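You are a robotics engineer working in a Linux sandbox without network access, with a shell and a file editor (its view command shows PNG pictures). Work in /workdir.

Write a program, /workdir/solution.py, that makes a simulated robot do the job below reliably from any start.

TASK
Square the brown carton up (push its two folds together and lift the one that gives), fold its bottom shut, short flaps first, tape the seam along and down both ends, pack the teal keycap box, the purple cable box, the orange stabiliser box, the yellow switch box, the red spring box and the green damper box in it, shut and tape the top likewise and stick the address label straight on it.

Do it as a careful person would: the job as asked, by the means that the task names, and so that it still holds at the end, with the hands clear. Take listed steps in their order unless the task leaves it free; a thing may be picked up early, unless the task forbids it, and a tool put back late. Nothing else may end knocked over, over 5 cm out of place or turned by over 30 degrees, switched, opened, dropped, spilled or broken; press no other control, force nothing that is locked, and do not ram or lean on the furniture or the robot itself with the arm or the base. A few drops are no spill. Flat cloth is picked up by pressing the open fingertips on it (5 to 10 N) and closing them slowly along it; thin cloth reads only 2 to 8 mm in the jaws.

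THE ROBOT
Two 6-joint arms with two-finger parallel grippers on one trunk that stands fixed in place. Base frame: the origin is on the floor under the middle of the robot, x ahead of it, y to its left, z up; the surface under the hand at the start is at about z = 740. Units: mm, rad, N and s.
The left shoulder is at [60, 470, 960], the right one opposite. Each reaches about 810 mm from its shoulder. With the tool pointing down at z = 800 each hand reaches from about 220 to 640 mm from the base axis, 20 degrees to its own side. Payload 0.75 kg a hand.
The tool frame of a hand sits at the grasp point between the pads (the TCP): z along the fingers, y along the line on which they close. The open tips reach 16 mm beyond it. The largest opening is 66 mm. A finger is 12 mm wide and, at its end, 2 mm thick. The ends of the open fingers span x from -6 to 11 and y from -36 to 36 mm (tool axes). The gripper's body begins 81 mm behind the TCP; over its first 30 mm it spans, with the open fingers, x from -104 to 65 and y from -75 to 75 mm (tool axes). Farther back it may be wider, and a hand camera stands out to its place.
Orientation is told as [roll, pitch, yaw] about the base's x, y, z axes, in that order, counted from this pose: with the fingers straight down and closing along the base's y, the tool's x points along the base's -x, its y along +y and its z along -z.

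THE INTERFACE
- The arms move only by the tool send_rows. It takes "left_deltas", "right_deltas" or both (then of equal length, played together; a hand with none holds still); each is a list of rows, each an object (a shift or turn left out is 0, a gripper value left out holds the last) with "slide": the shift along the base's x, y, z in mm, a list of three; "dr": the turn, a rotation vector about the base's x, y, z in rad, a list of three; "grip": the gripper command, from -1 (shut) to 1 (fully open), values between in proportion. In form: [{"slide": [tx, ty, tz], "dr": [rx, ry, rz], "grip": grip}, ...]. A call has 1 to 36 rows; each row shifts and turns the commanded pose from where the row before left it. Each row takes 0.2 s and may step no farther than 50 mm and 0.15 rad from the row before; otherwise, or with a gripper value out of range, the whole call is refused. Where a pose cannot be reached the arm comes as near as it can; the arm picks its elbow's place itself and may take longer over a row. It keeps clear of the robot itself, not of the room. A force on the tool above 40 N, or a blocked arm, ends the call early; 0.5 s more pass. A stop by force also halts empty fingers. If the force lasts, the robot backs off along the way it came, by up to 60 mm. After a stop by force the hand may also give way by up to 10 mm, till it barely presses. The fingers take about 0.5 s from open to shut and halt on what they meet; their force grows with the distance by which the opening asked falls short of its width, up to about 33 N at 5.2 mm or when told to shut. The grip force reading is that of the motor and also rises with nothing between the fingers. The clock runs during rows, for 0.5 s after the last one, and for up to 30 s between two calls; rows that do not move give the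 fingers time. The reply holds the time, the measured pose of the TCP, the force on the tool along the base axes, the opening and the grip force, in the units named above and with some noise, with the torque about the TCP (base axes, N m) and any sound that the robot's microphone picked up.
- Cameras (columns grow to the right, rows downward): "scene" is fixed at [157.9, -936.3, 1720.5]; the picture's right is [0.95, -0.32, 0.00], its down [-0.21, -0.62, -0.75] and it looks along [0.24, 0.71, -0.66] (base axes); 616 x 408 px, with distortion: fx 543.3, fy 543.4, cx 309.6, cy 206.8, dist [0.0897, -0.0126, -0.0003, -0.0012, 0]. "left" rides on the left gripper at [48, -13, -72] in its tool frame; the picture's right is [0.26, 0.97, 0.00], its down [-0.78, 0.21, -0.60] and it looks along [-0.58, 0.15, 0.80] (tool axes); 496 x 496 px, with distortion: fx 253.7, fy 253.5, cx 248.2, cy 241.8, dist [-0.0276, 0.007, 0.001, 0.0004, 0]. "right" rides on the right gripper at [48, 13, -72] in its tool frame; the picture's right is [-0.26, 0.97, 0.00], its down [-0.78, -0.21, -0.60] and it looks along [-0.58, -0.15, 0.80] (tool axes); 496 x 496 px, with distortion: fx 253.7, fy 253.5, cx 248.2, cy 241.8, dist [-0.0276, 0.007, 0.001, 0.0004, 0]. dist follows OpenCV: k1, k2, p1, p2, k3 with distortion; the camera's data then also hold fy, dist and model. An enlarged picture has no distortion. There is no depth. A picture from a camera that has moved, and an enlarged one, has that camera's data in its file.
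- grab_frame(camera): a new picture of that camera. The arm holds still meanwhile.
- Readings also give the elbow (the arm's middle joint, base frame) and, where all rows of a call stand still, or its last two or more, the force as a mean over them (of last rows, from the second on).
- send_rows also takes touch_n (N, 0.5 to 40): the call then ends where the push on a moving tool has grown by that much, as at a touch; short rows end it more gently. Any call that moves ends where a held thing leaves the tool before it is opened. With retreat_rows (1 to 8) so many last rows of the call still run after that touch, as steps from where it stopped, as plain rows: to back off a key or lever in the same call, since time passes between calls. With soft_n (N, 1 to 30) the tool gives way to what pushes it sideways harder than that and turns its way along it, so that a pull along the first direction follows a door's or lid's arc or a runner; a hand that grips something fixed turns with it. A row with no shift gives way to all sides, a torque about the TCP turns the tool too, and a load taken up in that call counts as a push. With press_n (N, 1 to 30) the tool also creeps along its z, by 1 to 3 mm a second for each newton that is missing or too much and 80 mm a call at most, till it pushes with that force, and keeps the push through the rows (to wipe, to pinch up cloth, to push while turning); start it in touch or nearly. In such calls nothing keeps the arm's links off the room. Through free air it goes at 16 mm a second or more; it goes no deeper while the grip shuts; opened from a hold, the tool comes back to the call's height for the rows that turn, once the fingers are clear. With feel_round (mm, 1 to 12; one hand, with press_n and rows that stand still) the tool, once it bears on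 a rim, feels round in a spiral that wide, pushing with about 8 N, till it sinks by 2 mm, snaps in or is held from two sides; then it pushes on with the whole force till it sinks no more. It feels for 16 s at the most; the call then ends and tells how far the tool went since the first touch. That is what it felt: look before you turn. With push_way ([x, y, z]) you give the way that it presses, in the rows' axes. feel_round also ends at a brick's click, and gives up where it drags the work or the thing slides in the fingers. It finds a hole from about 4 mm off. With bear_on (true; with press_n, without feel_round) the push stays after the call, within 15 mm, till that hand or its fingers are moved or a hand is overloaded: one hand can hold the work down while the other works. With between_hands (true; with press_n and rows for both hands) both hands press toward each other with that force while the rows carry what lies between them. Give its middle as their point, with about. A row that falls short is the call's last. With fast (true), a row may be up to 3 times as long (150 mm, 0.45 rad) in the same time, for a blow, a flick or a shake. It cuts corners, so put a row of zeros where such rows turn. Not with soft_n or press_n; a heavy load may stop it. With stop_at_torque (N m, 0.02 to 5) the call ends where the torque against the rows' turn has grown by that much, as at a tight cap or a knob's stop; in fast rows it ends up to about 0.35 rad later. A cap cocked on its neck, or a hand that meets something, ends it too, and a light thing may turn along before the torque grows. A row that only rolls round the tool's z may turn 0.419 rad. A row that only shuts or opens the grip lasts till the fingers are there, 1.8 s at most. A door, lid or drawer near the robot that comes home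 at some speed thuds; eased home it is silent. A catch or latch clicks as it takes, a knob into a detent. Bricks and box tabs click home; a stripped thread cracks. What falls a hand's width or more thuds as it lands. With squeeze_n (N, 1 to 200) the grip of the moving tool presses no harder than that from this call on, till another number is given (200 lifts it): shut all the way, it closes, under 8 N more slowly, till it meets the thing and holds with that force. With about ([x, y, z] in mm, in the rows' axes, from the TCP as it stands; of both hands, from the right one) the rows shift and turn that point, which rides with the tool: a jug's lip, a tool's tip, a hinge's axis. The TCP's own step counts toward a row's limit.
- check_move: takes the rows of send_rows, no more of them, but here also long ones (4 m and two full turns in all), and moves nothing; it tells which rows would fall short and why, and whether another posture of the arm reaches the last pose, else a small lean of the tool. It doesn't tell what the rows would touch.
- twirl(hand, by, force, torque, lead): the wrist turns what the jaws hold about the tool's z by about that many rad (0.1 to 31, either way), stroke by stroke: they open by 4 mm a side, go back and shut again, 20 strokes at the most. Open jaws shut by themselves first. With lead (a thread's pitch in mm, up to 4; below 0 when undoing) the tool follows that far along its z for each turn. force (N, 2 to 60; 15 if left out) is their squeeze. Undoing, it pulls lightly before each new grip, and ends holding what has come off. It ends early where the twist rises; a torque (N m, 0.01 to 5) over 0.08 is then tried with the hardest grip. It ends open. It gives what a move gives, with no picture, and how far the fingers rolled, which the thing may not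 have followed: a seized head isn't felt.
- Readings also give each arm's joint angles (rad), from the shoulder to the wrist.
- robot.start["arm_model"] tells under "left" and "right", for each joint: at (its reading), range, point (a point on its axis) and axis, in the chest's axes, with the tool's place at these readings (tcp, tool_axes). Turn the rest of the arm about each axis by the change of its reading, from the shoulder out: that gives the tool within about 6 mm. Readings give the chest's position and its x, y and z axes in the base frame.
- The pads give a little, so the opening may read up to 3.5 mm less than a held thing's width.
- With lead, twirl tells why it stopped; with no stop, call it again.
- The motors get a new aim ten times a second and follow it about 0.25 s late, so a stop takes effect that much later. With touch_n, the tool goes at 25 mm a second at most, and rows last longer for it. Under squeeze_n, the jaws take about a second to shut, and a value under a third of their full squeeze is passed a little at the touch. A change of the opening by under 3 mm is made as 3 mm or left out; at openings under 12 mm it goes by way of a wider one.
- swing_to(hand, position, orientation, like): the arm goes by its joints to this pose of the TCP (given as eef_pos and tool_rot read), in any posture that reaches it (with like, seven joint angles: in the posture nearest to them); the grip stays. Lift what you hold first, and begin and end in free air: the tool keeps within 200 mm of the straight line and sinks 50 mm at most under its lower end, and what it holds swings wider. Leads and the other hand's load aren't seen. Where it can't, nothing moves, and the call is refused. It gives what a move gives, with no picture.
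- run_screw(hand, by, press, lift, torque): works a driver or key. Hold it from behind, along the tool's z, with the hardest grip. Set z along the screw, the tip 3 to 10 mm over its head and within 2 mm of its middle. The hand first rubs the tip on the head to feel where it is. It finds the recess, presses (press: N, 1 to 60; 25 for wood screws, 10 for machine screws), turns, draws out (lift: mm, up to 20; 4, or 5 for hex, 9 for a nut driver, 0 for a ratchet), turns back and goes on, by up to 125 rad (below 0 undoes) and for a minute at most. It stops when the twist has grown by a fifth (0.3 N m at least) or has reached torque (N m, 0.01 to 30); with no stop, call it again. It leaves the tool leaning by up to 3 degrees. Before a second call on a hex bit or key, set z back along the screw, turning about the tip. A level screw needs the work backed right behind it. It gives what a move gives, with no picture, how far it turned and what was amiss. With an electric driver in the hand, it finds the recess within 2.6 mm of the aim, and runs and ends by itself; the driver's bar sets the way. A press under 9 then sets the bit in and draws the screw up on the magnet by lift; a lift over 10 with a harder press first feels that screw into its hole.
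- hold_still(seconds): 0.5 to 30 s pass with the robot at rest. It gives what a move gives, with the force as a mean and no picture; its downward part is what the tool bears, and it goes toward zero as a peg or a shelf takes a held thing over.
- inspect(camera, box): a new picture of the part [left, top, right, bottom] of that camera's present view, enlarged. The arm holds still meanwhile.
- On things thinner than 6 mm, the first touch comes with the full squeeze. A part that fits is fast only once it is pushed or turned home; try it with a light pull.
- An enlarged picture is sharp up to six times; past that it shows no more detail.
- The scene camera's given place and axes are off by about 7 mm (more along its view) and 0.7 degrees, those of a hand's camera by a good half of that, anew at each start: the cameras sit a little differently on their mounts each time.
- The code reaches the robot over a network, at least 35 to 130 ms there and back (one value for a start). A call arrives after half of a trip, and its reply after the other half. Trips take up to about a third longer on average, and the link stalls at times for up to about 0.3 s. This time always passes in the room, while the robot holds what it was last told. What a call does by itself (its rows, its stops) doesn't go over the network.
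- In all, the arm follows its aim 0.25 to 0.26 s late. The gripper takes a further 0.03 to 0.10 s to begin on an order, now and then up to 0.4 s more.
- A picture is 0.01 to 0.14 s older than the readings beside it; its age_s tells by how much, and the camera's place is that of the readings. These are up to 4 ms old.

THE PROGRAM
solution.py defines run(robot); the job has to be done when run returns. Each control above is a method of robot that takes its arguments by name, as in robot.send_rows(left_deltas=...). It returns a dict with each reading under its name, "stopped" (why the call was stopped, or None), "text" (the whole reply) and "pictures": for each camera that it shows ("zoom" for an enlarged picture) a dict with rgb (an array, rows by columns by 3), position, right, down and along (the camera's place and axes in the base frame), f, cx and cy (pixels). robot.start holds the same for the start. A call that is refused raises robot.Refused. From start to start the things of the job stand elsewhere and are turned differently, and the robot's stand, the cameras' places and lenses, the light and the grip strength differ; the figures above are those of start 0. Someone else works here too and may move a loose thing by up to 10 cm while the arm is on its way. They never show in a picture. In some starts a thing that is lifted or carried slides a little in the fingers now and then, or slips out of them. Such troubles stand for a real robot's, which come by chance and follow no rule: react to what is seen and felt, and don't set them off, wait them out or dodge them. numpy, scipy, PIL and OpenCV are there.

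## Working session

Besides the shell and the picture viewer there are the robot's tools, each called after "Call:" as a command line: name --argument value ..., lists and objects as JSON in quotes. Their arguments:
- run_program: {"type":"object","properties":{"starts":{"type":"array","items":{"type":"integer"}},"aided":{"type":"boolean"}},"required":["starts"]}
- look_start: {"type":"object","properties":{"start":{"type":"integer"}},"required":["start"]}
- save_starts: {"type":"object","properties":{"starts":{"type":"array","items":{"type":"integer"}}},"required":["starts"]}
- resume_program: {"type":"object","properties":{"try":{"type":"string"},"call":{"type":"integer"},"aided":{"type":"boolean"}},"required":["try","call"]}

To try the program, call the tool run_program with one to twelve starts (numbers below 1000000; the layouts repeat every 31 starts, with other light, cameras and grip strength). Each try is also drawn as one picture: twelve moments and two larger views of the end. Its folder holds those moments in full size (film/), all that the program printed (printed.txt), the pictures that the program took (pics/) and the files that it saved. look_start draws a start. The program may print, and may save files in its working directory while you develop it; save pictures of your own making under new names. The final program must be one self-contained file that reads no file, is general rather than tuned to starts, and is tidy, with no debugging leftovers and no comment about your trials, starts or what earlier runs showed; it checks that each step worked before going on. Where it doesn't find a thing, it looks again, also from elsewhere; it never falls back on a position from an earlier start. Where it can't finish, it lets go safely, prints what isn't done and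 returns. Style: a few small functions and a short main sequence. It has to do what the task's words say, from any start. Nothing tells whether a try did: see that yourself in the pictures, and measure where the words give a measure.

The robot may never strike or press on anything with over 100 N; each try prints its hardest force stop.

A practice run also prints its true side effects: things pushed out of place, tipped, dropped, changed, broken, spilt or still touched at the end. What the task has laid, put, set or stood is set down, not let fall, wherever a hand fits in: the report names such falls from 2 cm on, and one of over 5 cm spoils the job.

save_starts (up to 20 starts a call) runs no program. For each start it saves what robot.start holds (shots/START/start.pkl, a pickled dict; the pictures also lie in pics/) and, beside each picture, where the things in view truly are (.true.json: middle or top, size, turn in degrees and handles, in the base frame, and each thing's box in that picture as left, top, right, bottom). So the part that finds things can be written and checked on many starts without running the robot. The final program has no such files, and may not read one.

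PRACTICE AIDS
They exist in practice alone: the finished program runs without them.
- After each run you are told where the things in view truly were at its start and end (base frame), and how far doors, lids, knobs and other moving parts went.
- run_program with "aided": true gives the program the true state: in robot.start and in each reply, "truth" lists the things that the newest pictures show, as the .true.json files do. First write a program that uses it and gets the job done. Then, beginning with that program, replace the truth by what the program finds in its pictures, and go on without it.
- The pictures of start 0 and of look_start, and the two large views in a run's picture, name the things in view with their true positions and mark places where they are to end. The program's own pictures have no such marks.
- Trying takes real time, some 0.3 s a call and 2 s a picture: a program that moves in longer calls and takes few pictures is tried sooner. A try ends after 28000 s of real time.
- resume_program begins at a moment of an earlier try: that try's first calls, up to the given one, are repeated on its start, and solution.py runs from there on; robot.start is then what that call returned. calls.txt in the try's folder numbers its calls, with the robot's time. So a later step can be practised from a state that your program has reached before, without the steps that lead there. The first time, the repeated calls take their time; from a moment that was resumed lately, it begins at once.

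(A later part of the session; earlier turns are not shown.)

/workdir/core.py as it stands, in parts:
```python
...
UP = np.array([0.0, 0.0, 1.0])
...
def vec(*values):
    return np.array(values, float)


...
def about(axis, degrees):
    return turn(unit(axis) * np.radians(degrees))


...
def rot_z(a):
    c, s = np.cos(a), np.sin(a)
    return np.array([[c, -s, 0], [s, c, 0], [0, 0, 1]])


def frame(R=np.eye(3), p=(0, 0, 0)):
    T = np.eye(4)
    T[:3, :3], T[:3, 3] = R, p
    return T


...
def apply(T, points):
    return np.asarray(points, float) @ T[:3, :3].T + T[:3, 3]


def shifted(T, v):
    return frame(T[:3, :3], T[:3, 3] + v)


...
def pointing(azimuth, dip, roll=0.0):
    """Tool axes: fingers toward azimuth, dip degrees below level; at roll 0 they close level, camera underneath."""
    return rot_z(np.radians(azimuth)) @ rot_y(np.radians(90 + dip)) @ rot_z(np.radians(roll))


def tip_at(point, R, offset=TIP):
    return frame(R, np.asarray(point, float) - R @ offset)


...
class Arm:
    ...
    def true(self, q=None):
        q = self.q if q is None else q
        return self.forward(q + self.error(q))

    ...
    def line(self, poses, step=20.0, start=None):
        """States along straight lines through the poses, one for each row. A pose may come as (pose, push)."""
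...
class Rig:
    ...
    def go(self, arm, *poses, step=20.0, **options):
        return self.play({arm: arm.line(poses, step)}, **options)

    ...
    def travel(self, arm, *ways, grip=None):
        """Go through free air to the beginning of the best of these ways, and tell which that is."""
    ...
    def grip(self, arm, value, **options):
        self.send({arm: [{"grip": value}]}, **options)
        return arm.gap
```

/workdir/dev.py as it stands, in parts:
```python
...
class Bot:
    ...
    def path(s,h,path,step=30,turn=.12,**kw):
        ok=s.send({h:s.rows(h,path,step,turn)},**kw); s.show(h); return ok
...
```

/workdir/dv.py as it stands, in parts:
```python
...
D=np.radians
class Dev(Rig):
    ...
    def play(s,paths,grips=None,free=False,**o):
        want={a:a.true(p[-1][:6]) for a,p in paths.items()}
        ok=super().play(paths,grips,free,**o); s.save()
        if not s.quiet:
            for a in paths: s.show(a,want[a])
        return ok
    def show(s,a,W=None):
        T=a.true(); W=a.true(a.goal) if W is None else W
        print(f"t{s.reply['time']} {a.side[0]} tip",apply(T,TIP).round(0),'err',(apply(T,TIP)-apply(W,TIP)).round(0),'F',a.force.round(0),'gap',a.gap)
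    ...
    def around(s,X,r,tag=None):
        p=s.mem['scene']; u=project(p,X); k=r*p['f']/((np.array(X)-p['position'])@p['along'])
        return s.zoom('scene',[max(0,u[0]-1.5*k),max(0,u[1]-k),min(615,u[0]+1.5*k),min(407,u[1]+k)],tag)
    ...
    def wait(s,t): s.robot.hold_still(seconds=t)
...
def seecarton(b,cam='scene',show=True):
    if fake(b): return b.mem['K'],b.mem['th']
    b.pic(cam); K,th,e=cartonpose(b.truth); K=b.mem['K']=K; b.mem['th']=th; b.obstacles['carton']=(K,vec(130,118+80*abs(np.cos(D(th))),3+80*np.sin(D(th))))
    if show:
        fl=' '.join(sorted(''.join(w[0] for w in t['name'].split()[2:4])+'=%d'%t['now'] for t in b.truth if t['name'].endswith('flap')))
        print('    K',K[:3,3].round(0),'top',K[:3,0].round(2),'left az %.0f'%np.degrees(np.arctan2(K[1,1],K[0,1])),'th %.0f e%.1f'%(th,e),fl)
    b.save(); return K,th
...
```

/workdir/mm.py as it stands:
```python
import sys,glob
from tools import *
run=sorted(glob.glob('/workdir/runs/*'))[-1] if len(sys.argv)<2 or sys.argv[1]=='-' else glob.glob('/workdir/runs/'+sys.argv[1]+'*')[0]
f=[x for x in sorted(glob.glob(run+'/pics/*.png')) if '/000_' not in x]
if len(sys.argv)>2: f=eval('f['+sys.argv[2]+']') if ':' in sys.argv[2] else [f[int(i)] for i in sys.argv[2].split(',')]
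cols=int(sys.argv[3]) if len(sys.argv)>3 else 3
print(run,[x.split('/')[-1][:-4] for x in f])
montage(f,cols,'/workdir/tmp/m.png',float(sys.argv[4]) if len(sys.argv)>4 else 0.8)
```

View /workdir/start0/pics/000_scene.png

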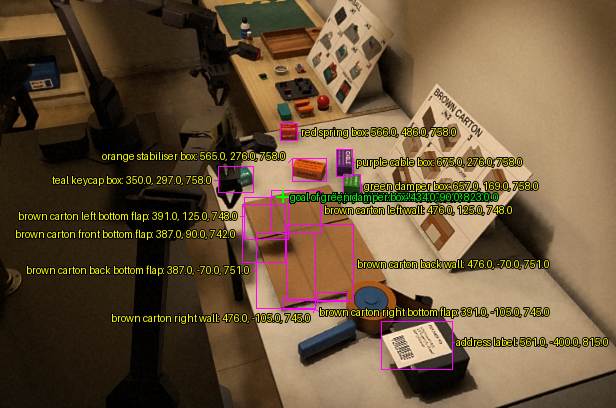

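```bash
cd /workdir; cat tools.py dev.py; cat tmp/overbend.py; echo; echo -----; cat runs/016_start0/solution.py; ls runs/037_start0 runs/037_start0/pics; cat shots/0/pics/*scene.true.json | head -c 6000
```

```text
import pickle, json, numpy as np, cv2
from PIL import Image
def load(n): return pickle.load(open(f'/workdir/shots/{n}/start.pkl','rb'))
def truth(n):
    d={}
    for c in ('scene','left','right'):
        for t in json.load(open(f'/workdir/shots/{n}/pics/000_{c}.true.json'))['things']:
            d.setdefault(t['name'],t)
    return d
def montage(ims,cols,path,scale=1.0):
    ims=[np.asarray(Image.open(i).convert('RGB')) if isinstance(i,str) else i for i in ims]
    h=max(i.shape[0] for i in ims); w=max(i.shape[1] for i in ims)
    rows=(len(ims)+cols-1)//cols
    M=np.zeros((rows*h,cols*w,3),np.uint8)
    for k,i in enumerate(ims): M[k//cols*h:k//cols*h+i.shape[0],k%cols*w:k%cols*w+i.shape[1]]=i
    if scale!=1: M=cv2.resize(M,None,fx=scale,fy=scale,interpolation=cv2.INTER_AREA if scale<1 else cv2.INTER_CUBIC)
    Image.fromarray(M).save(path)
import numpy as np, cv2, pickle, time
from scipy.spatial.transform import Rotation as Rot
np.set_printoptions(precision=2,suppress=True,linewidth=200)
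R0=np.diag([-1.,1,-1])
def rpy(r,p,y): return Rot.from_euler('xyz',[r,p,y]).as_matrix()@R0
def rv(v): return Rot.from_rotvec(v).as_matrix()
def logR(R): return Rot.from_matrix(R).as_rotvec()
def unit(v): v=np.asarray(v,float); return v/np.linalg.norm(v)
def axes(z,y):
    z=unit(z); y=np.asarray(y,float); y=unit(y-z*(y@z)); return np.column_stack([np.cross(y,z),y,z])
D=np.radians
class Bot:
    def __init__(s,robot,src=None):
        s.r=robot; s.last=robot.start; s.cmd={}; s.n=0
        s.log={}
        if src:
            import glob
            log=pickle.load(open(glob.glob('/workdir/runs/'+src+'*')[0]+'/log.pkl','rb')); t=max(k for k in log if k<=robot.start.get('time',1e9)+.01)
            s.cmd,s.last=log[t]; s.cmd=dict(s.cmd); s.log={k:v for k,v in log.items() if k<=t}; print('resumed at',t)
        else:
            for h in ('left','right'): s.cmd[h]=s.pose(h)
    def save(s):
        s.log[s.last['time']]=(dict(s.cmd),{k:v for k,v in s.last.items() if k not in('pictures','truth')}); pickle.dump(s.log,open('log.pkl','wb'))
    def pose(s,h): return np.array(s.last[h+'_eef_pos']), rpy(*s.last[h+'_tool_rot'])
    def force(s,h): return np.array(s.last[h+'_contact_force'])
    def rows(s,h,path,step,turn,n=None):
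        p,R=s.cmd[h]; out=[]
        for w in path:
            q,Q=np.array(w[0],float),w[1]
            if Q is None: Q=R
            d=q-p; a=logR(Q@R.T)
            k=n or max(1,int(np.ceil(max(np.linalg.norm(d)/step,np.linalg.norm(a)/turn))))
            for i in range(k):
                row={'slide':list(d/k),'dr':list(a/k)}
                if len(w)>2 and w[2] is not None: row['grip']=w[2]
                out.append(row)
            p,R=q,Q
        return out
    def send(s,rows,**kw):
        n=max(len(v) for v in rows.values())
        rows={h:v+[{}]*(n-len(v)) for h,v in rows.items()}
        for i in range(0,n,36):
            s.last=s.r.send_rows(**{h+'_deltas':v[i:i+36] for h,v in rows.items()},**kw)
            if s.last['stopped']:
                print('STOP',s.last['stopped'][:70])
                for h in rows: s.cmd[h]=s.pose(h)
                s.save(); return False
            for h,v in rows.items():
                p,R=s.cmd[h]
                for row in v[i:i+36]:
                    p=p+np.array(row.get('slide',[0,0,0])); R=rv(row.get('dr',[0,0,0]))@R
                s.cmd[h]=(p,R)
                if h+' hand out of reach' in s.last['text']: s.cmd[h]=s.pose(h)
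            s.save()
        return True
    def go(s,h,p,R=None,g=None,step=30,turn=.12,**kw):
        ok=s.send({h:s.rows(h,[(p,R,g)],step,turn)},**kw); s.show(h); return ok
    def path(s,h,path,step=30,turn=.12,**kw):
        ok=s.send({h:s.rows(h,path,step,turn)},**kw); s.show(h); return ok
    def both(s,L,Rr,step=30,turn=.12,**kw):
        rows={'left':[],'right':[]}; keep=dict(s.cmd)
        for a,b in zip(L,Rr):
            n=max(len(s.rows('left',[a],step,turn)),len(s.rows('right',[b],step,turn)))
            for h,w in (('left',a),('right',b)):
                rows[h]+=s.rows(h,[w],step,turn,n); s.cmd[h]=(np.array(w[0],float),w[1] if w[1] is not None else s.cmd[h][1])
        s.cmd=keep
        ok=s.send(rows,**kw); s.show('left'); s.show('right'); return ok
    def grip(s,h,g,**kw):
        ok=s.send({h:[{'grip':g}]},**kw); print(h,'gap',s.last[h+'_finger_gap'],s.last[h+'_gripper_force']); return ok
    def show(s,h):
        p,R=s.pose(h); c,C=s.cmd[h]
        print(f"t{s.last['time']} {h[0]} p",p,'err',p-c,np.degrees(logR(R@C.T)).round(1),'F',s.force(h),'gap',s.last[h+'_finger_gap'],'q',np.array(s.last[h+'_joint angles'])[[0,1,3,4,5,6]])
        for l in s.last['text'].split('\n'):
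            if not l.startswith(('left_','right_','time','chest','left joints','right joints','stopped')): print('   >>',l)
    def pic(s,c,tag=None):
        r=s.r.grab_frame(camera=c); p=r['pictures'][c]; s.truth=r.get('truth')
        if tag: pickle.dump(dict(pic=p,last=s.last,truth=s.truth),open(tag+'.pkl','wb'))
        return p
    def zoom(s,c,box,tag=None):
        r=s.r.inspect(camera=c,box=[int(b) for b in box]); p=r['pictures']['zoom']; s.truth=r.get('truth')
        if tag: pickle.dump(dict(pic=p,last=s.last,truth=s.truth),open(tag+'.pkl','wb'))
        return p
    def state(s,names=('brown carton',)):
        o=[]
        for t in s.truth or []:
            if 'now' in t: o.append(''.join(w[0] for w in t['name'].split()[2:])+'=%d'%t['now'])
            elif t['name'] in names: o.append(f"{t['name']} {t.get('centre')} yaw {t.get('yaw')} tilt {t.get('tilt')}")
        print('    ',' '.join(sorted(o)))
def project(p,X):
    X=np.asarray(X,float); C=np.array([p['right'],p['down'],p['along']])
    x=(X-p['position'])@C.T; u=x[...,:2]/x[...,2:]
    if 'dist' in p:
        k1,k2,p1,p2,k3=p['dist']; r2=(u**2).sum(-1); a,b=u[...,0],u[...,1]; d=1+k1*r2+k2*r2**2
        u=np.stack([a*d+2*p1*a*b+p2*(r2+2*a*a),b*d+p1*(r2+2*b*b)+2*p2*a*b],-1)
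    return u*[p['f'],p.get('fy',p['f'])]+[p['cx'],p['cy']]
def rays(p,uv):
    uv=np.asarray(uv,float).reshape(-1,1,2); K=np.array([[p['f'],0,p['cx']],[0,p.get('fy',p['f']),p['cy']],[0,0,1]])
    u=cv2.undistortPoints(uv,K,np.array(p.get('dist',np.zeros(5)))).reshape(-1,2)
    return np.c_[u,np.ones(len(u))]@np.array([p['right'],p['down'],p['along']])
def onplane(p,uv,z):
    d=rays(p,uv); return p['position']+d*((z-p['position'][2])/d[:,2:])
def tool(az,el,roll=0):
    """fingers point toward azimuth az (deg), el deg below level; roll 0: closing line level, hand camera underneath"""
    a,e=D(az),D(el); z=np.array([np.cos(a)*np.cos(e),np.sin(a)*np.cos(e),-np.sin(e)]); y=np.array([-np.sin(a),np.cos(a),0])
    return axes(z,y)@rv([0,0,D(roll)])
def around(b,X,r,tag=None,c='scene'):
    p=b.r.start['pictures']['scene'] if 'scene' in b.r.start.get('pictures',{}) else None
    if p is None:
        if not hasattr(b,'sc'): b.sc=b.pic('scene')
        p=b.sc
    u=project(p,X); k=r*p['f']/((np.array(X)-p['position'])@p['along'])
    return b.zoom('scene',[max(0,u[0]-1.5*k),max(0,u[1]-k),min(615,u[0]+1.5*k),min(407,u[1]+k)],tag)
Bot.around=around
import sys; sys.path.insert(0,'/workdir')
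from dv import *
def run(robot):
    b=Dev(robot,'016'); L,R=b.arms; b.quiet=True
    C=frame(about(UP,-3),[428,88,0]); Q=C[:3,:3]; Y=Q[:,1]
    P=lambda y,z,x=0: apply(C,[x,y,z])
    RR=lambda d,r=0: Q@pointing(90,d,r); RL=lambda d: Q@pointing(-90,d,-90)
    def arc(t): return P(-115-160*np.cos(D(t)),743+160*np.sin(D(t)))
    def dg(t): return unit(P(115,743)-arc(t))
    b.play({R:R.line([(tip_at(arc(t)-3*Y,RR(55)),2*dg(t)) for t in (85,70,55)]+[tip_at(arc(40)-25*dg(55),RR(55))],12)}); seecarton(b)
    g=50; R.point=vec(2.5,g/2,16)
    def V(t,f,d,s=0,up=0):
        a=g*(np.sin(D(d))+np.cos(D(d))/np.tan(D(max(t,d))))
        return (tip_at(arc(t)+(s+a-3)*Y+(3+up)*UP,RR(d,90),R.point),np.asarray(f,float))
    b.play({R:R.line([V(30,[0,0,0],65,-25,50)])},{R:g/33-1},free=True); b.show(R); b.around([428,-50,830],160)
    b.play({R:R.line([V(30,[0,0,0],65,-25,0)],10)}); seecarton(b)
    s=0
    for t,f,d in ((33,3,65),(50,4,65),(70,4,65),(92,5,60)):
        s=-(t-33)*.7
        b.play({R:R.line([V(t,f*dg(t),d,s)],10),L:L.line([(tip_at(P(117+s,741),RL(43)),-f*Y-4*UP)],10)}); b.show(R); seecarton(b)
    b.play({R:R.line([V(97,3*Y-12*UP,58,s)],6)}); b.show(R); seecarton(b); b.around([428,0,830],160)
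    b.play({L:L.line([tip_at(P(150+s,770),RL(45)),tip_at(P(330,860),RL(60))],25)}); seecarton(b)
    for t,f in ((110,11),(125,9),(142,7)):
        b.play({R:R.line([V(t,2*Y-f*UP,58,s)],8)}); b.show(R); seecarton(b)
    b.around([428,0,830],160)
    b.wait(5)
    b.play({R:R.line([V(t,-1*UP,58,s) for t in (125,110,95)]+[V(85,[0,0,0],55,s-20,40)],10)}); seecarton(b)
    b.wait(10); seecarton(b)

-----
import sys; sys.path.insert(0,'/workdir')
from dv import *
def run(robot):
    b=Dev(robot,'015'); L,R=b.arms
    C=frame(about(UP,-3),[425,88,0])
    Q=C[:3,:3]; Y=Q[:,1]
    P=lambda y,z,x=0: apply(C,[x,y,z])
    RL=lambda d: Q@pointing(-90,d,-90); RR=lambda d: Q@pointing(90,d)
    zl=741
    dist=lambda: print('   dist',np.linalg.norm(apply(L.true(),TIP)-apply(R.true(),TIP)).round(1))
    def arc(t): return P(-115-160*np.cos(D(t))-3,741+160*np.sin(D(t)))
    def dg(t): return unit(P(115,743)-arc(t))
    for t,dl,dr,f in ((18,55,55,10),(30,55,55,6),(45,50,55,4),(60,47,55,4),(75,45,55,4),(90,43,55,4),(97,43,55,4)):
        b.play({L:L.line([(tip_at(P(117,zl),RL(dl)),-f*Y-4*UP)],8),R:R.line([(tip_at(arc(t),RR(dr)),f*dg(t))],8)}); dist()
        b.pic('scene'); b.state()
    b.play({R:R.line([(tip_at(arc(t),RR(55)),2*dg(t)) for t in (85,75,65)]+[tip_at(arc(55)-15*dg(55),RR(55)),tip_at(arc(35)-25*dg(55),RR(55))],8)})
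    for i in range(3):
        b.pic('scene'); b.state(); b.wait(5)
runs/037_start0:
calls.txt
film
film.png
log.pkl
pics
printed.txt
solution.py

runs/037_start0/pics:
073_scene.json
073_scene.png
074_scene.json
074_scene.png
080_zoom.json
080_zoom.png
083_zoom.json
083_zoom.png
085_scene.json
085_scene.png
087_scene.json
087_scene.png
089_scene.json
089_scene.png
091_scene.json
091_scene.png
093_scene.json
093_scene.png
096_scene.json
096_scene.png
097_zoom.json
097_zoom.png
{"time_s": 0.0, "things": [{"name": "brown carton", "centre": [476.0, 90.0, 742.0], "size": [230.0, 96.0, 4.0], "yaw": -90.0, "tilt": 0, "foot_top_z": [740.0, 743.0]}, {"name": "teal keycap box", "centre": [350.0, 297.0, 758.0], "size": [90.0, 45.0, 36.0], "yaw": -171.0, "tilt": 0, "foot_top_z": [740.0, 776.0], "box": [218, 166, 253, 192]}, {"name": "brown carton inside", "top": [434.0, 90.0, 823.0], "size": [218.0, 148.0], "yaw": -90.0}, {"name": "purple cable box", "centre": [675.0, 276.0, 758.0], "size": [90.0, 45.0, 36.0], "yaw": -111.0, "tilt": 0, "foot_top_z": [740.0, 776.0], "box": [336, 149, 352, 176]}, {"name": "orange stabiliser box", "centre": [565.0, 276.0, 758.0], "size": [90.0, 45.0, 36.0], "yaw": -35.0, "tilt": 0, "foot_top_z": [740.0, 776.0], "box": [292, 158, 326, 181]}, {"name": "yellow switch box", "centre": [327.0, 436.0, 758.0], "size": [55.0, 45.0, 36.0], "yaw": 48.0, "tilt": 0, "foot_top_z": [740.0, 776.0]}, {"name": "red spring box", "centre": [566.0, 486.0, 758.0], "size": [55.0, 45.0, 36.0], "yaw": 163.0, "tilt": 0, "foot_top_z": [740.0, 776.0], "box": [280, 123, 297, 140]}, {"name": "green damper box", "centre": [657.0, 169.0, 758.0], "size": [55.0, 45.0, 36.0], "yaw": -115.0, "tilt": 0, "foot_top_z": [740.0, 776.0], "box": [343, 174, 360, 196]}, {"name": "address label",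 "centre": [561.0, -400.0, 815.0], "size": [76.0, 114.0, 0.0], "yaw": -90.0, "tilt": 0, "foot_top_z": [814.0, 816.0], "box": [381, 321, 452, 369]}, {"name": "brown carton back bottom flap", "centre": [387.0, -70.0, 751.0], "handles": [[355.0, -107.0, 751.0]], "moves": "turns", "axis": [0.0, -1.0, 0.0], "pivot": [428.0, -70.0, 751.0], "now": 0.0, "shut_open": [90.0, 0.0], "box": [256, 233, 315, 308]}, {"name": "brown carton front bottom flap", "centre": [387.0, 90.0, 742.0], "handles": [[355.0, 127.0, 742.0]], "moves": "turns", "axis": [0.0, 1.0, 0.0], "pivot": [428.0, 90.0, 742.0], "now": 0.0, "shut_open": [90.0, 0.0], "box": [242, 204, 285, 262]}, {"name": "brown carton left bottom flap", "centre": [391.0, 125.0, 748.0], "handles": [[359.0, 99.0, 749.0]], "moves": "turns", "axis": [0.0, -1.0, 0.03], "pivot": [432.0, 125.0, 748.0], "now": 0.0, "shut_open": [90.0, 0.0], "box": [244, 197, 288, 239]}, {"name": "brown carton right bottom flap", "centre": [391.0, -105.0, 745.0], "handles": [[359.0, -79.0, 744.0]], "moves": "turns", "axis": [0.0, 1.0, -0.03], "pivot": [432.0, -105.0, 745.0], "now": -0.0, "shut_open": [90.0, 0.0], "box": [283, 299, 315, 309]}, {"name": "brown carton back wall", "centre": [476.0, -70.0, 751.0], "moves": "turns", "axis": [-1.0, 0.0, 0.0], "pivot": [476.0, -185.0, 749.0], "now": 178.0, "shut_open": [90.0, 0.0], "box": [286, 224, 353, 300]}, {"name": "brown carton left wall", "centre": [476.0, 125.0, 748.0], "moves": "turns", "axis": [-1.0, 0.0, 0.0], "pivot": [476.0, 45.0, 749.0], "now": 2.0, "shut_open": [90.0, 0.0], "box": [271, 190, 320, 233]}, {"name": "brown carton right wall", "centre": [476.0, -105.0, 745.0], "moves": "turns", "axis": [-1.0, 0.0, 0.0], "pivot": [476.0, -25.0, 743.0], "now": 2.0, "shut_open": [90.0, 0.0], "box": [317, 292, 347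, 301]}]}
```

```bash
cd /workdir; cp solution.py tmp/standup.py; cat >> dv.py <<'EOF'
def standing(K):
    """level frame on the table under the standing carton: y toward the robot's left along the seam"""
    y=K[:3,1]*np.sign(K[1,1]); a=np.arctan2(y[1],y[0])-np.pi/2
    return frame(rot_z(a),[K[0,3],K[1,3],0]),np.degrees(a)
EOF
cat > solution.py <<'EOF'
import sys; sys.path.insert(0,'/workdir')
from dv import *
def run(robot):
    b=Dev(robot,'037'); L,R=b.arms; b.quiet=True
    K,th=seecarton(b); B,yaw=standing(K); Q=B[:3,:3]
    def flap(s,f,r=55,off=4):
        f=D(f); return apply(B,[0,s*(112-r*np.sin(f)+off*np.cos(f)),K[2,3]+44+r*np.cos(f)+off*np.sin(f)])
    for A,s,top in ((L,1,150),(R,-1,92)):
        H=lambda d: Q@pointing(-90*s,d,-90*s)
        way=[tip_at(flap(s,0,70,45),H(30))]+[tip_at(flap(s,f),H(30+f*.35)) for f in range(0,top,15)]
        b.travel(A,way,grip=-1); b.show(A)
        for a,c in ((0,46),(60,91),(105,121),(135,151)):
            if a>top: break
            b.go(A,*[tip_at(flap(s,f),H(30+f*.35)) for f in range(a,c,15)],step=12); b.show(A); seecarton(b)
        b.around([410,20,930],170)
        b.wait(2)
        b.go(A,*[tip_at(flap(s,f),H(30+f*.35)) for f in range(top,20,-30)],tip_at(flap(s,0,90,45),H(40)),step=20); seecarton(b)
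    b.wait(10); seecarton(b); b.around([410,20,930],170)
EOF
python3 dry.py
```

```text
resumed at 113.7 1000000000.0
t118.6 l tip [379. 170. 983.] err [0. 0. 0.] F [ 0. -0.  0.] gap 0
t121.5 l tip [400.  92. 955.] err [0. 0. 0.] F [ 0. -0.  0.] gap 0
t123.6 l tip [405.  73. 917.] err [0. 0. 0.] F [ 0. -0.  0.] gap 0
t125.3 l tip [403.  78. 889.] err [0. 0. 0.] F [ 0. -0.  0.] gap 0
t127.0 l tip [399.  97. 867.] err [0. 0. 0.] F [ 0. -0.  0.] gap 0
t133.4 r tip [ 460. -134.  983.] err [0. 0. 0.] F [-1.  1. -0.] gap 0
t136.3 r tip [439. -55. 955.] err [0. 0. 0.] F [-1.  1. -0.] gap 0
t138.4 r tip [434. -37. 917.] err [0. 0. 0.] F [-1.  1. -0.] gap 0
dry ok 141.3
last unreachable [448. -78. 973.] [array([30., 31., 76., 52., 68., -3.]), array([  30.,   31.,   76., -128.,  -68.,  177.])] [  27.   30.   79. -122.  -70.  171.]
```

```bash
cd /workdir; sed -i 's/H=lambda d: Q@pointing(-90\*s,d,-90\*s)/H=lambda d: Q@pointing(-90*s,min(d,62),0)/' solution.py; python3 dry.py | tail -3
```

```text
t137.5 r tip [439. -55. 955.] err [0. 0. 0.] F [-1.  1. -0.] gap 0
t139.6 r tip [434. -37. 917.] err [0. 0. 0.] F [-1.  1. -0.] gap 0
dry ok 142.5
```

Call:
resume_program --try "037_start0" --call 77 --aided true

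```text
start 0: the program ran to its end; ended at 161 s after 26 calls; force stops 0; side effects: none; picture: runs/038_start0/film.png
truly, at the start (base frame, mm): brown carton middle [476.0, 90.0, 742.0], turned -90.0 degrees; teal keycap box middle [350.0, 297.0, 758.0], turned -171.0 degrees; brown carton inside top [434.0, 90.0, 823.0], turned -90.0 degrees; purple cable box middle [675.0, 276.0, 758.0], turned -111.0 degrees; orange stabiliser box middle [565.0, 276.0, 758.0], turned -35.0 degrees; yellow switch box middle [327.0, 436.0, 758.0], turned 48.0 degrees; red spring box middle [566.0, 486.0, 758.0], turned 163.0 degrees; green damper box middle [657.0, 169.0, 758.0], turned -115.0 degrees; address label middle [561.0, -400.0, 815.0], turned -90.0 degrees; brown carton back bottom flap middle [387.0, -70.0, 751.0], turned to 0.0 degrees (shut 90.0, open 0.0); brown carton front bottom flap middle [387.0, 90.0, 742.0], turned to 0.0 degrees (shut 90.0, open 0.0); brown carton left bottom flap middle [391.0, 125.0, 748.0], turned to 0.0 degrees (shut 90.0, open 0.0); brown carton right bottom flap middle [391.0, -105.0, 745.0], turned to -0.0 degrees (shut 90.0, open 0.0); brown carton back wall middle [476.0, -70.0, 751.0], turned to 178.0 degrees (shut 90.0, open 0.0); brown carton left wall middle [476.0, 125.0, 748.0], turned to 2.0 degrees (shut 90.0, open 0.0); brown carton right wall middle [476.0, -105.0, 745.0], turned to 2.0 degrees (shut 90.0, open 0.0)
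truly, at the end (base frame, mm): brown carton middle [355.0, -90.0, 869.0], turned -69.0 degrees; teal keycap box middle [350.0, 297.0, 758.0], turned -171.0 degrees; purple cable box middle [675.0, 276.0, 758.0], turned -111.0 degrees; orange stabiliser box middle [565.0, 276.0, 758.0], turned -35.0 degrees; yellow switch box middle [327.0, 436.0, 758.0], turned 48.0 degrees; red spring box middle [566.0, 486.0, 758.0], turned 163.0 degrees; green damper box middle [657.0, 169.0, 758.0], turned -115.0 degrees; address label middle [561.0, -400.0, 815.0], turned -90.0 degrees; brown carton right bottom flap middle [471.0, -163.0, 951.0], turned to 20.0 degrees (shut 90.0, open 0.0); brown carton back bottom flap middle [513.0, -43.0, 958.0], turned to -1.5 degrees (shut 90.0, open 0.0); brown carton front bottom flap middle [356.0, -90.0, 958.0], turned to 0.8 degrees (shut 90.0, open 0.0); brown carton right wall middle [475.0, -176.0, 869.0], turned to 85.5 degrees (shut 90.0, open 0.0); brown carton left bottom flap middle [392.0, 41.0, 954.0], turned to 1.3 degrees (shut 90.0, open 0.0); brown carton back wall middle [512.0, -43.0, 869.0], turned to 94.5 degrees (shut 90.0, open 0.0); brown carton left wall middle [392.0, 42.0, 869.0], turned to 85.5 degrees (shut 90.0, open 0.0); brown carton right top flap middle [475.0, -176.0, 784.0], turned to -0.0 degrees (shut 90.0, open 0.0)
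truly, parts that move: brown carton back bottom flap turns from 90 (shut) to 0 (open) degrees: 0 at the start, -4.8 to 0.6 on the way, -1.5 at the end; brown carton front bottom flap turns from 90 (shut) to 0 (open) degrees: 0 at the start, 0 to 1.8 on the way, 0.8 at the end; brown carton left bottom flap turns from 90 (shut) to 0 (open) degrees: 0 at the start, 0 to 1.5 on the way, 1.3 at the end; brown carton right bottom flap turns from 90 (shut) to 0 (open) degrees: -0 at the start, -0 to 51.6 on the way, 20 at the end; brown carton back wall turns from 90 (shut) to 0 (open) degrees: 178 at the start, 88.1 to 178 on the way, 94.5 at the end; brown carton left wall turns from 90 (shut) to 0 (open) degrees: 2 at the start, 2 to 91.9 on the way, 85.5 at the end; brown carton right wall turns from 90 (shut) to 0 (open) degrees: 2 at the start, 2 to 91.9 on the way, 85.5 at the end; brown carton right top flap turns from 90 (shut) to 0 (open) degrees: -0 at the start, -0 to -0 on the way, -0 at the end
resumed at 113.7 114.0
    K [419.  18. 869.] top [-0.  0. -1.] left az 105 th 88 e0.5 bb=-1 fb=0 lb=0 rb=0
t117.2 l tip [380. 170. 984.] err [0. 0. 0.] F [-0. -0.  2.] gap 0.0
t120.3 l tip [399.  91. 953.] err [-1. -1. -2.] F [-7.  6. -2.] gap 0.0
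    K [429. -25. 869.] top [-0.  0. -1.] left az 105 th 88 e0.5 bb=-1 fb=0 lb=0 lt=0 rb=0
t122.7 l tip [404.  73. 916.] err [-0. -1. -1.] F [-7.  7. -0.] gap 0.0
    K [433. -45. 869.] top [-0.  0. -1.] left az 106 th 87 e0.6 bb=-1 fb=0 lb=1 lt=0 rb=0
t124.7 l tip [402.  76. 890.] err [-1. -3.  1.] F [ 1. -1.  4.] gap 0.0
    K [434. -46. 869.] top [-0.  0. -1.] left az 105 th 87 e0.6 bb=-1 fb=0 lb=1 lt=0 rb=0
t126.8 l tip [398.  94. 869.] err [-1. -3.  2.] F [ 7. -6. -2.] gap 0.0
    K [434. -46. 869.] top [-0.  0. -1.] left az 105 th 87 e0.6 bb=-1 fb=0 lb=1 lt=0 rb=0
    K [434. -46. 869.] top [-0.  0. -1.] left az 105 th 87 e0.5 bb=-1 fb=0 lb=1 lt=0 rb=0
t138.9 r tip [ 460. -129.  996.] err [0. 0. 0.] F [-9. -2.  8.] gap 0.0
t142.1 r tip [441. -59. 944.] err [  2.  -4. -11.] F [-6. -4.  4.] gap 0.0
    K [442. -47. 869.] top [-0. -0. -1.] left az 105 th 87 e0.6 bb=-1 fb=0 lb=1 rb=48
t144.5 r tip [442. -44. 926.] err [ 8. -8.  9.] F [ -7. -14.  16.] gap 0.0
    K [439. -31. 869.] top [-0.  0. -1.] left az 104 th 83 e0.5 bb=-4 fb=1 lb=1 rb=51
    K [433. -67. 869.] top [-0. -0. -1.] left az 111 th 85 e0.5 bb=-1 fb=0 lb=1 rb=20
    K [433. -67. 869.] top [-0. -0. -1.] left az 111 th 85 e0.5 bb=-1 fb=0 lb=1 rb=20
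```

```bash
cd /workdir; python3 mm.py - 0: 4 0.6
```

```text
/workdir/runs/038_start0 ['100_zoom', '101_scene', '105_scene', '107_scene', '109_scene', '111_scene', '112_zoom', '115_scene', '119_scene', '121_scene', '122_zoom', '125_scene', '128_scene', '129_zoom']
```

View /workdir/tmp/m.png

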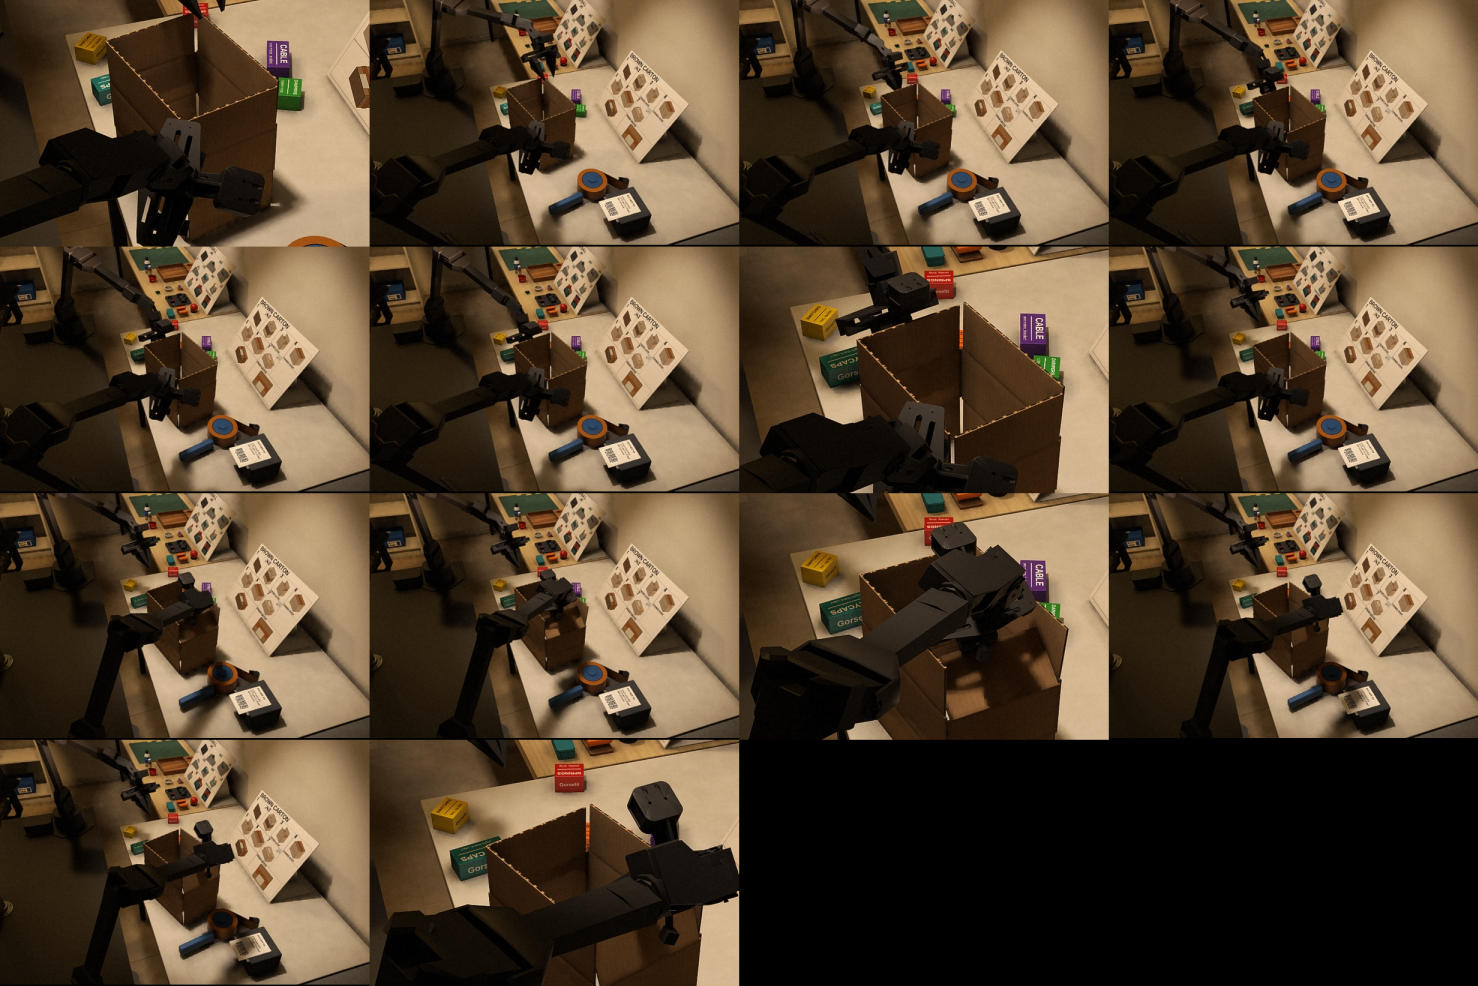

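```bash
cd /workdir; cat > solution.py <<'EOF'
import sys; sys.path.insert(0,'/workdir')
from dv import *
def run(robot):
    b=Dev(robot,'037'); L,R=b.arms; b.quiet=True
    K,th=seecarton(b); B,yaw=standing(K); Q=B[:3,:3]
    def flap(s,f,r,off=4):
        f=D(f); return apply(B,[0,s*(115-r*np.sin(f)+off*np.cos(f)),K[2,3]+44+r*np.cos(f)+off*np.sin(f)])
    rr=lambda f: np.interp(f,[0,45,90],[65,58,42])
    def T(A,f,off=4):
        s=-A.sign; return tip_at(flap(s,f,rr(f),off),Q@pointing(-90*s,np.interp(f,[0,45,90,135],[25,25,38,52]),0))
    for A in (L,R): b.travel(A,[T(A,0,45)]+[T(A,f) for f in range(0,150,15)],grip=-1); b.show(A)
    for a,c in ((0,46),(60,91),(105,121),(135,151)):
        b.play({A:A.line([T(A,f) for f in range(a,c,15)],12) for A in (L,R)}); b.show(L); b.show(R); seecarton(b)
    b.around([410,20,930],170)
    b.wait(2)
    b.play({A:A.line([T(A,f) for f in (120,90,60)]+[T(A,0,45)],20) for A in (L,R)}); seecarton(b)
    b.wait(10); seecarton(b); b.around([410,20,930],170)
EOF
python3 dry.py | tail -3
```

```text
t133.3 l tip [396. 106. 879.] err [0. 0. 0.] F [ 0. -0.  0.] gap 0
t133.3 r tip [443. -69. 879.] err [0. 0. 0.] F [-1.  1. -0.] gap 0
dry ok 136.4
```

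Call:
resume_program --try "037_start0" --call 77 --aided true

```text
start 0: the program ran to its end; ended at 152 s after 18 calls; force stops 0; side effects: none; picture: runs/039_start0/film.png
truly, at the start (base frame, mm): brown carton middle [476.0, 90.0, 742.0], turned -90.0 degrees; teal keycap box middle [350.0, 297.0, 758.0], turned -171.0 degrees; brown carton inside top [434.0, 90.0, 823.0], turned -90.0 degrees; purple cable box middle [675.0, 276.0, 758.0], turned -111.0 degrees; orange stabiliser box middle [565.0, 276.0, 758.0], turned -35.0 degrees; yellow switch box middle [327.0, 436.0, 758.0], turned 48.0 degrees; red spring box middle [566.0, 486.0, 758.0], turned 163.0 degrees; green damper box middle [657.0, 169.0, 758.0], turned -115.0 degrees; address label middle [561.0, -400.0, 815.0], turned -90.0 degrees; brown carton back bottom flap middle [387.0, -70.0, 751.0], turned to 0.0 degrees (shut 90.0, open 0.0); brown carton front bottom flap middle [387.0, 90.0, 742.0], turned to 0.0 degrees (shut 90.0, open 0.0); brown carton left bottom flap middle [391.0, 125.0, 748.0], turned to 0.0 degrees (shut 90.0, open 0.0); brown carton right bottom flap middle [391.0, -105.0, 745.0], turned to -0.0 degrees (shut 90.0, open 0.0); brown carton back wall middle [476.0, -70.0, 751.0], turned to 178.0 degrees (shut 90.0, open 0.0); brown carton left wall middle [476.0, 125.0, 748.0], turned to 2.0 degrees (shut 90.0, open 0.0); brown carton right wall middle [476.0, -105.0, 745.0], turned to 2.0 degrees (shut 90.0, open 0.0)
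truly, at the end (base frame, mm): brown carton middle [339.0, 3.0, 869.0], turned -75.0 degrees; teal keycap box middle [350.0, 297.0, 758.0], turned -171.0 degrees; brown carton inside top [418.0, 24.0, 911.0], turned -75.0 degrees; purple cable box middle [675.0, 276.0, 758.0], turned -111.0 degrees; yellow switch box middle [327.0, 436.0, 758.0], turned 48.0 degrees; red spring box middle [566.0, 486.0, 758.0], turned 163.0 degrees; green damper box middle [657.0, 169.0, 758.0], turned -115.0 degrees; address label middle [561.0, -400.0, 815.0], turned -90.0 degrees; brown carton right bottom flap middle [440.0, -54.0, 923.0], turned to 75.4 degrees (shut 90.0, open 0.0); brown carton left bottom flap middle [398.0, 95.0, 925.0], turned to 73.5 degrees (shut 90.0, open 0.0); brown carton right wall middle [449.0, -92.0, 869.0], turned to 87.6 degrees (shut 90.0, open 0.0); brown carton left wall middle [389.0, 134.0, 869.0], turned to 87.6 degrees (shut 90.0, open 0.0); brown carton back bottom flap middle [500.0, 39.0, 958.0], turned to -1.5 degrees (shut 90.0, open 0.0); brown carton front bottom flap middle [339.0, 3.0, 958.0], turned to -0.8 degrees (shut 90.0, open 0.0); brown carton right top flap middle [449.0, -92.0, 784.0], turned to -0.0 degrees (shut 90.0, open 0.0); brown carton left top flap middle [389.0, 134.0, 784.0], turned to 0.0 degrees (shut 90.0, open 0.0)
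truly, parts that move: brown carton back bottom flap turns from 90 (shut) to 0 (open) degrees: 0 at the start, -1.5 to 0 on the way, -1.5 at the end; brown carton front bottom flap turns from 90 (shut) to 0 (open) degrees: 0 at the start, -0.8 to 0.1 on the way, -0.8 at the end; brown carton left bottom flap turns from 90 (shut) to 0 (open) degrees: 0 at the start, 0 to 128.1 on the way, 73.5 at the end; brown carton right bottom flap turns from 90 (shut) to 0 (open) degrees: -0 at the start, -0 to 130.8 on the way, 75.4 at the end; brown carton back wall turns from 90 (shut) to 0 (open) degrees: 178 at the start, 92.2 to 178 on the way, 92.4 at the end; brown carton left wall turns from 90 (shut) to 0 (open) degrees: 2 at the start, 2 to 87.8 on the way, 87.6 at the end; brown carton right wall turns from 90 (shut) to 0 (open) degrees: 2 at the start, 2 to 87.8 on the way, 87.6 at the end; brown carton back top flap turns from 90 (shut) to 0 (open) degrees: 0.3 at the start, 0.3 to 0.3 on the way, 0.3 at the end
resumed at 113.7 114.0
    K [420.  18. 869.] top [ 0.  0. -1.] left az 105 th 88 e0.5 bb=-1 bt=0 fb=0 lb=0 rb=0
t119.7 l tip [378. 172. 978.] err [0. 0. 0.] F [-0.  1.  1.] gap 0.0
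t126.1 r tip [ 461. -137.  976.] err [0. 0. 0.] F [-8. -4.  0.] gap 0.0
t129.2 l tip [402.  93. 960.] err [2. 1. 3.] F [-6.  7.  4.] gap 0.0
t129.2 r tip [447. -61. 962.] err [ 7. -5.  5.] F [-3. -8.  4.] gap 0.0
    K [419.  21. 869.] top [-0. -0. -1.] left az 105 th 87 e0.5 bb=-1 fb=0 lb=39 rb=40 rt=0
t131.3 l tip [404.  85. 927.] err [ 3. -4. 10.] F [-2.  2.  7.] gap 0.0
t131.3 r tip [440. -47. 932.] err [ 2.  5. 15.] F [-5. -5. 10.] gap 0.0
    K [419.  21. 869.] top [-0. -0. -1.] left az 105 th 87 e0.6 bb=-1 fb=0 lb=74 rb=78 rt=0
t133.3 l tip [400.  88. 902.] err [ 0. -4.  6.] F [-5.  4.  5.] gap 0.0
t133.3 r tip [440. -51. 903.] err [1. 5. 8.] F [-8. -4.  4.] gap 0.0
    K [418.  21. 869.] top [-0. -0. -1.] left az 105 th 88 e0.5 bb=-1 fb=0 lb=109 rb=117 rt=0
t135.1 l tip [398.  96. 890.] err [ 2. -9. 12.] F [ 10. -14.   4.] gap 0.0
t135.1 r tip [441. -56. 892.] err [-2. 14. 14.] F [ 1.  9. 12.] gap 0.0
    K [419.  21. 869.] top [-0. -0. -1.] left az 105 th 88 e0.6 bb=-1 lb=128 lt=0 rb=130 rt=0
    K [419.  21. 869.] top [-0.  0. -1.] left az 105 th 88 e0.6 bb=-1 fb=0 lb=73 lt=0 rb=75 rt=0
    K [419.  21. 869.] top [-0.  0. -1.] left az 105 th 88 e0.6 bb=-1 fb=0 lb=73 lt=0 rb=75 rt=0
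```

```bash
cd /workdir; cp solution.py tmp/shortfold.py; tail -2 runs/039_start0/calls.txt; cat > solution.py <<'EOF'
import sys; sys.path.insert(0,'/workdir')
from dv import *
def run(robot):
    b=Dev(robot,'039'); L,R=b.arms; b.quiet=True
    K,th=seecarton(b); B,yaw=standing(K)
    b.go(R,shifted(R.true(R.goal),[-30,-90,20]),free=True)
    H=frame(pointing(-42,0,90),vec(-113,10,81.5)); back=lambda d: frame(p=[0,0,-d])
    goal=vec(430,-20); turn_by=70
    at=lambda t,c: frame(about(UP,t*turn_by)@K[:3,:3],[*(K[:2,3]+t*(goal-K[:2,3])),K[2,3]+c])
    b.travel(L,[K@H@back(120),K@H]+[at(t,3)@H for t in np.linspace(.1,1,10)]+[at(1,0)@H@back(60)],grip=.3)
    b.go(L,K@H@back(70),free=True); b.go(L,K@H,step=12); print(b.grip(L,-1))
    b.go(L,*[at(t,6)@H for t in np.linspace(0,1,8)],at(1,0)@H,step=15); b.grip(L,0.2); b.go(L,at(1,0)@H@back(70))
    b.mem['K']=at(1,0); K,th=seecarton(b)
    a=np.arctan2(K[1,2],K[0,2])-np.pi/2; B=frame(rot_z(a),[K[0,3],K[1,3],0]); Q=B[:3,:3]; print('yaw',np.degrees(a)); b.mem['B']=B
    def flap(s,f,r,off=5):
        f=D(f); return apply(B,[-30,s*(80-r*np.sin(f)+off*np.cos(f)),K[2,3]+48+r*np.cos(f)+off*np.sin(f)])
    rr=lambda f: np.interp(f,[0,45,90],[65,58,50])
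    def T(A,f,off=5):
        s=-A.sign; return tip_at(flap(s,f,rr(f),off),Q@pointing(-90*s,np.interp(f,[0,45,90],[25,25,30]),0))
    for A in (L,R): b.travel(A,[T(A,0,55)]+[T(A,f) for f in range(0,100,15)],grip=-1); b.show(A)
    for a,c in ((0,16),(30,46),(60,76)):
        b.play({A:A.line([T(A,f) for f in range(a,c,15)],12) for A in (L,R)}); b.show(L); b.show(R); seecarton(b)
    b.play({A:A.line([(T(A,90),-5*UP)],6) for A in (L,R)}); b.show(L); b.show(R); seecarton(b)
    b.around([430,-20,930],150)
    b.play({A:A.line([(T(A,90),-12*UP)],6) for A in (L,R)}); b.show(L); b.show(R); seecarton(b)
EOF
python3 dry.py | tail -3
```

```text
94 152.0 s grab_frame
95 152.2 s inspect
t173.3 r tip [397. -47. 922.] err [0. 0. 0.] F [-1.  1. -0.] gap 0
dry ok 173.3
last unreachable [473.  68. 985.] [array([44., 19., 88., -1., 31.,  1.]), array([  44.,   19.,   88.,  179.,  -31., -179.])] [  43.   20.   87. -175.  -31.  172.]
```

Call:
resume_program --try "039_start0" --call 95 --aided true

```text
start 0: the program ran to its end; ended at 193 s after 23 calls; force stops 0; side effects: post carton is still touched; post carton back bottom is still touched; picture: runs/040_start0/film.png
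truly, at the start (base frame, mm): brown carton middle [476.0, 90.0, 742.0], turned -90.0 degrees; teal keycap box middle [350.0, 297.0, 758.0], turned -171.0 degrees; brown carton inside top [434.0, 90.0, 823.0], turned -90.0 degrees; purple cable box middle [675.0, 276.0, 758.0], turned -111.0 degrees; orange stabiliser box middle [565.0, 276.0, 758.0], turned -35.0 degrees; yellow switch box middle [327.0, 436.0, 758.0], turned 48.0 degrees; red spring box middle [566.0, 486.0, 758.0], turned 163.0 degrees; green damper box middle [657.0, 169.0, 758.0], turned -115.0 degrees; address label middle [561.0, -400.0, 815.0], turned -90.0 degrees; brown carton back bottom flap middle [387.0, -70.0, 751.0], turned to 0.0 degrees (shut 90.0, open 0.0); brown carton front bottom flap middle [387.0, 90.0, 742.0], turned to 0.0 degrees (shut 90.0, open 0.0); brown carton left bottom flap middle [391.0, 125.0, 748.0], turned to 0.0 degrees (shut 90.0, open 0.0); brown carton right bottom flap middle [391.0, -105.0, 745.0], turned to -0.0 degrees (shut 90.0, open 0.0); brown carton back wall middle [476.0, -70.0, 751.0], turned to 178.0 degrees (shut 90.0, open 0.0); brown carton left wall middle [476.0, 125.0, 748.0], turned to 2.0 degrees (shut 90.0, open 0.0); brown carton right wall middle [476.0, -105.0, 745.0], turned to 2.0 degrees (shut 90.0, open 0.0)
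truly, at the end (base frame, mm): brown carton middle [420.0, -65.0, 869.0], turned -26.0 degrees; teal keycap box middle [350.0, 297.0, 758.0], turned -171.0 degrees; brown carton inside top [457.0, 8.0, 911.0], turned -26.0 degrees; yellow switch box middle [327.0, 436.0, 758.0], turned 48.0 degrees; red spring box middle [566.0, 486.0, 758.0], turned 163.0 degrees; green damper box middle [657.0, 169.0, 758.0], turned -115.0 degrees; address label middle [561.0, -400.0, 815.0], turned -90.0 degrees; brown carton back bottom flap middle [492.0, 78.0, 958.0], turned to 5.1 degrees (shut 90.0, open 0.0); brown carton front bottom flap middle [421.0, -64.0, 958.0], turned to 1.5 degrees (shut 90.0, open 0.0); brown carton back wall middle [494.0, 81.0, 869.0], turned to 90.5 degrees (shut 90.0, open 0.0); brown carton left bottom flap middle [387.0, 42.0, 925.0], turned to 73.5 degrees (shut 90.0, open 0.0); brown carton right bottom flap middle [527.0, -26.0, 923.0], turned to 75.4 degrees (shut 90.0, open 0.0); brown carton front top flap middle [420.0, -66.0, 780.0], turned to -0.8 degrees (shut 90.0, open 0.0); brown carton left wall middle [352.0, 60.0, 869.0], turned to 89.5 degrees (shut 90.0, open 0.0); brown carton back top flap middle [493.0, 80.0, 780.0], turned to 1.4 degrees (shut 90.0, open 0.0); brown carton right wall middle [562.0, -43.0, 869.0], turned to 89.5 degrees (shut 90.0, open 0.0)
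truly, parts that move: brown carton back bottom flap turns from 90 (shut) to 0 (open) degrees: 0 at the start, -1.5 to 9.9 on the way, 5.1 at the end; brown carton front bottom flap turns from 90 (shut) to 0 (open) degrees: 0 at the start, -0.8 to 9.1 on the way, 1.5 at the end; brown carton left bottom flap turns from 90 (shut) to 0 (open) degrees: 0 at the start, 0 to 128.1 on the way, 73.5 at the end; brown carton right bottom flap turns from 90 (shut) to 0 (open) degrees: -0 at the start, -0 to 130.8 on the way, 75.4 at the end; brown carton back wall turns from 90 (shut) to 0 (open) degrees: 178 at the start, 90.2 to 178 on the way, 90.5 at the end; brown carton left wall turns from 90 (shut) to 0 (open) degrees: 2 at the start, 2 to 89.8 on the way, 89.5 at the end; brown carton right wall turns from 90 (shut) to 0 (open) degrees: 2 at the start, 2 to 89.8 on the way, 89.5 at the end; brown carton back top flap turns from 90 (shut) to 0 (open) degrees: 0.3 at the start, 0.2 to 1.7 on the way, 1.4 at the end
resumed at 141.2 152.2
    K [419.  21. 869.] top [-0.  0. -1.] left az 105 th 88 e0.6 bb=-1 fb=0 lb=73 lt=0 rb=75 rt=0
2.4
    K [432. -17. 869.] top [-0. -0. -1.] left az 174 th 87 e0.5 bb=0 fb=0 lb=73 rb=75
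yaw -5.852296811748328
t177.0 l tip [417. 119. 983.] err [0. 0. 0.] F [-6.  1.  1.] gap 0.0
t178.8 r tip [ 389. -148.  984.] err [0. 0. 0.] F [ 8.  2. -2.] gap 0.0
t181.2 l tip [412.  59. 979.] err [ 3.  5. -0.] F [-5.  8.  1.] gap 0.0
t181.2 r tip [396. -86. 976.] err [ 1. -3. -3.] F [-6. -8.  2.] gap 0.0
    K [432. -14. 869.] top [-0. -0. -1.] left az 172 th 90 e0.5 bb=9 fb=8 ft=0 lb=73 rb=75
t183.3 l tip [450.  66. 966.] err [43. 38.  4.] F [ 1. 33.  5.] gap 0.0
t183.3 r tip [415. -78. 956.] err [ 17. -22.  -6.] F [-10. -33.   5.] gap 0.0
    K [437.  -3. 869.] top [-0. -0. -1.] left az 169 th 90 e0.6 bb=9 fb=9 ft=-3 lb=73 rb=75
   >> stopped in row 4 (left hand): the arm was blocked (hand on something outside); the commanded pose is now the m
t184.8 l tip [475.  77. 953.] err [0. 0. 0.] F [5. 0. 1.] gap 0.0
t184.8 r tip [410. -65. 934.] err [0. 0. 0.] F [ 5.  2. -1.] gap 0.0
    K [455.   6. 869.] top [-0. -0. -1.] left az 157 th 90 e0.5 bb=7 fb=3 ft=0 lb=73 rb=75
   >> stopped in row 16 (left hand): the arm was blocked (hand on something outside); the commanded pose is now the 
t188.7 l tip [480.  80. 946.] err [0. 0. 0.] F [1. 2. 0.] gap 0.0
t188.7 r tip [406. -60. 930.] err [0. 0. 0.] F [-2. -3.  0.] gap 0.0
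    K [458.   7. 869.] top [-0. -0. -1.] left az 156 th 90 e0.6 bb=6 fb=3 ft=0 lb=73 rb=75
   >> stopped in row 16 (left hand): the arm was blocked (hand on something outside); the commanded pose is now the 
t192.8 l tip [480.  82. 937.] err [0. 0. 0.] F [0. 3. 0.] gap 0.0
t192.8 r tip [403. -59. 917.] err [0. 0. 0.] F [-3. -3.  2.] gap 0.0
    K [457.   8. 869.] top [-0.  0. -1.] left az 154 th 89 e0.6 bb=5 bt=1 fb=1 ft=0 lb=73 rb=75
```

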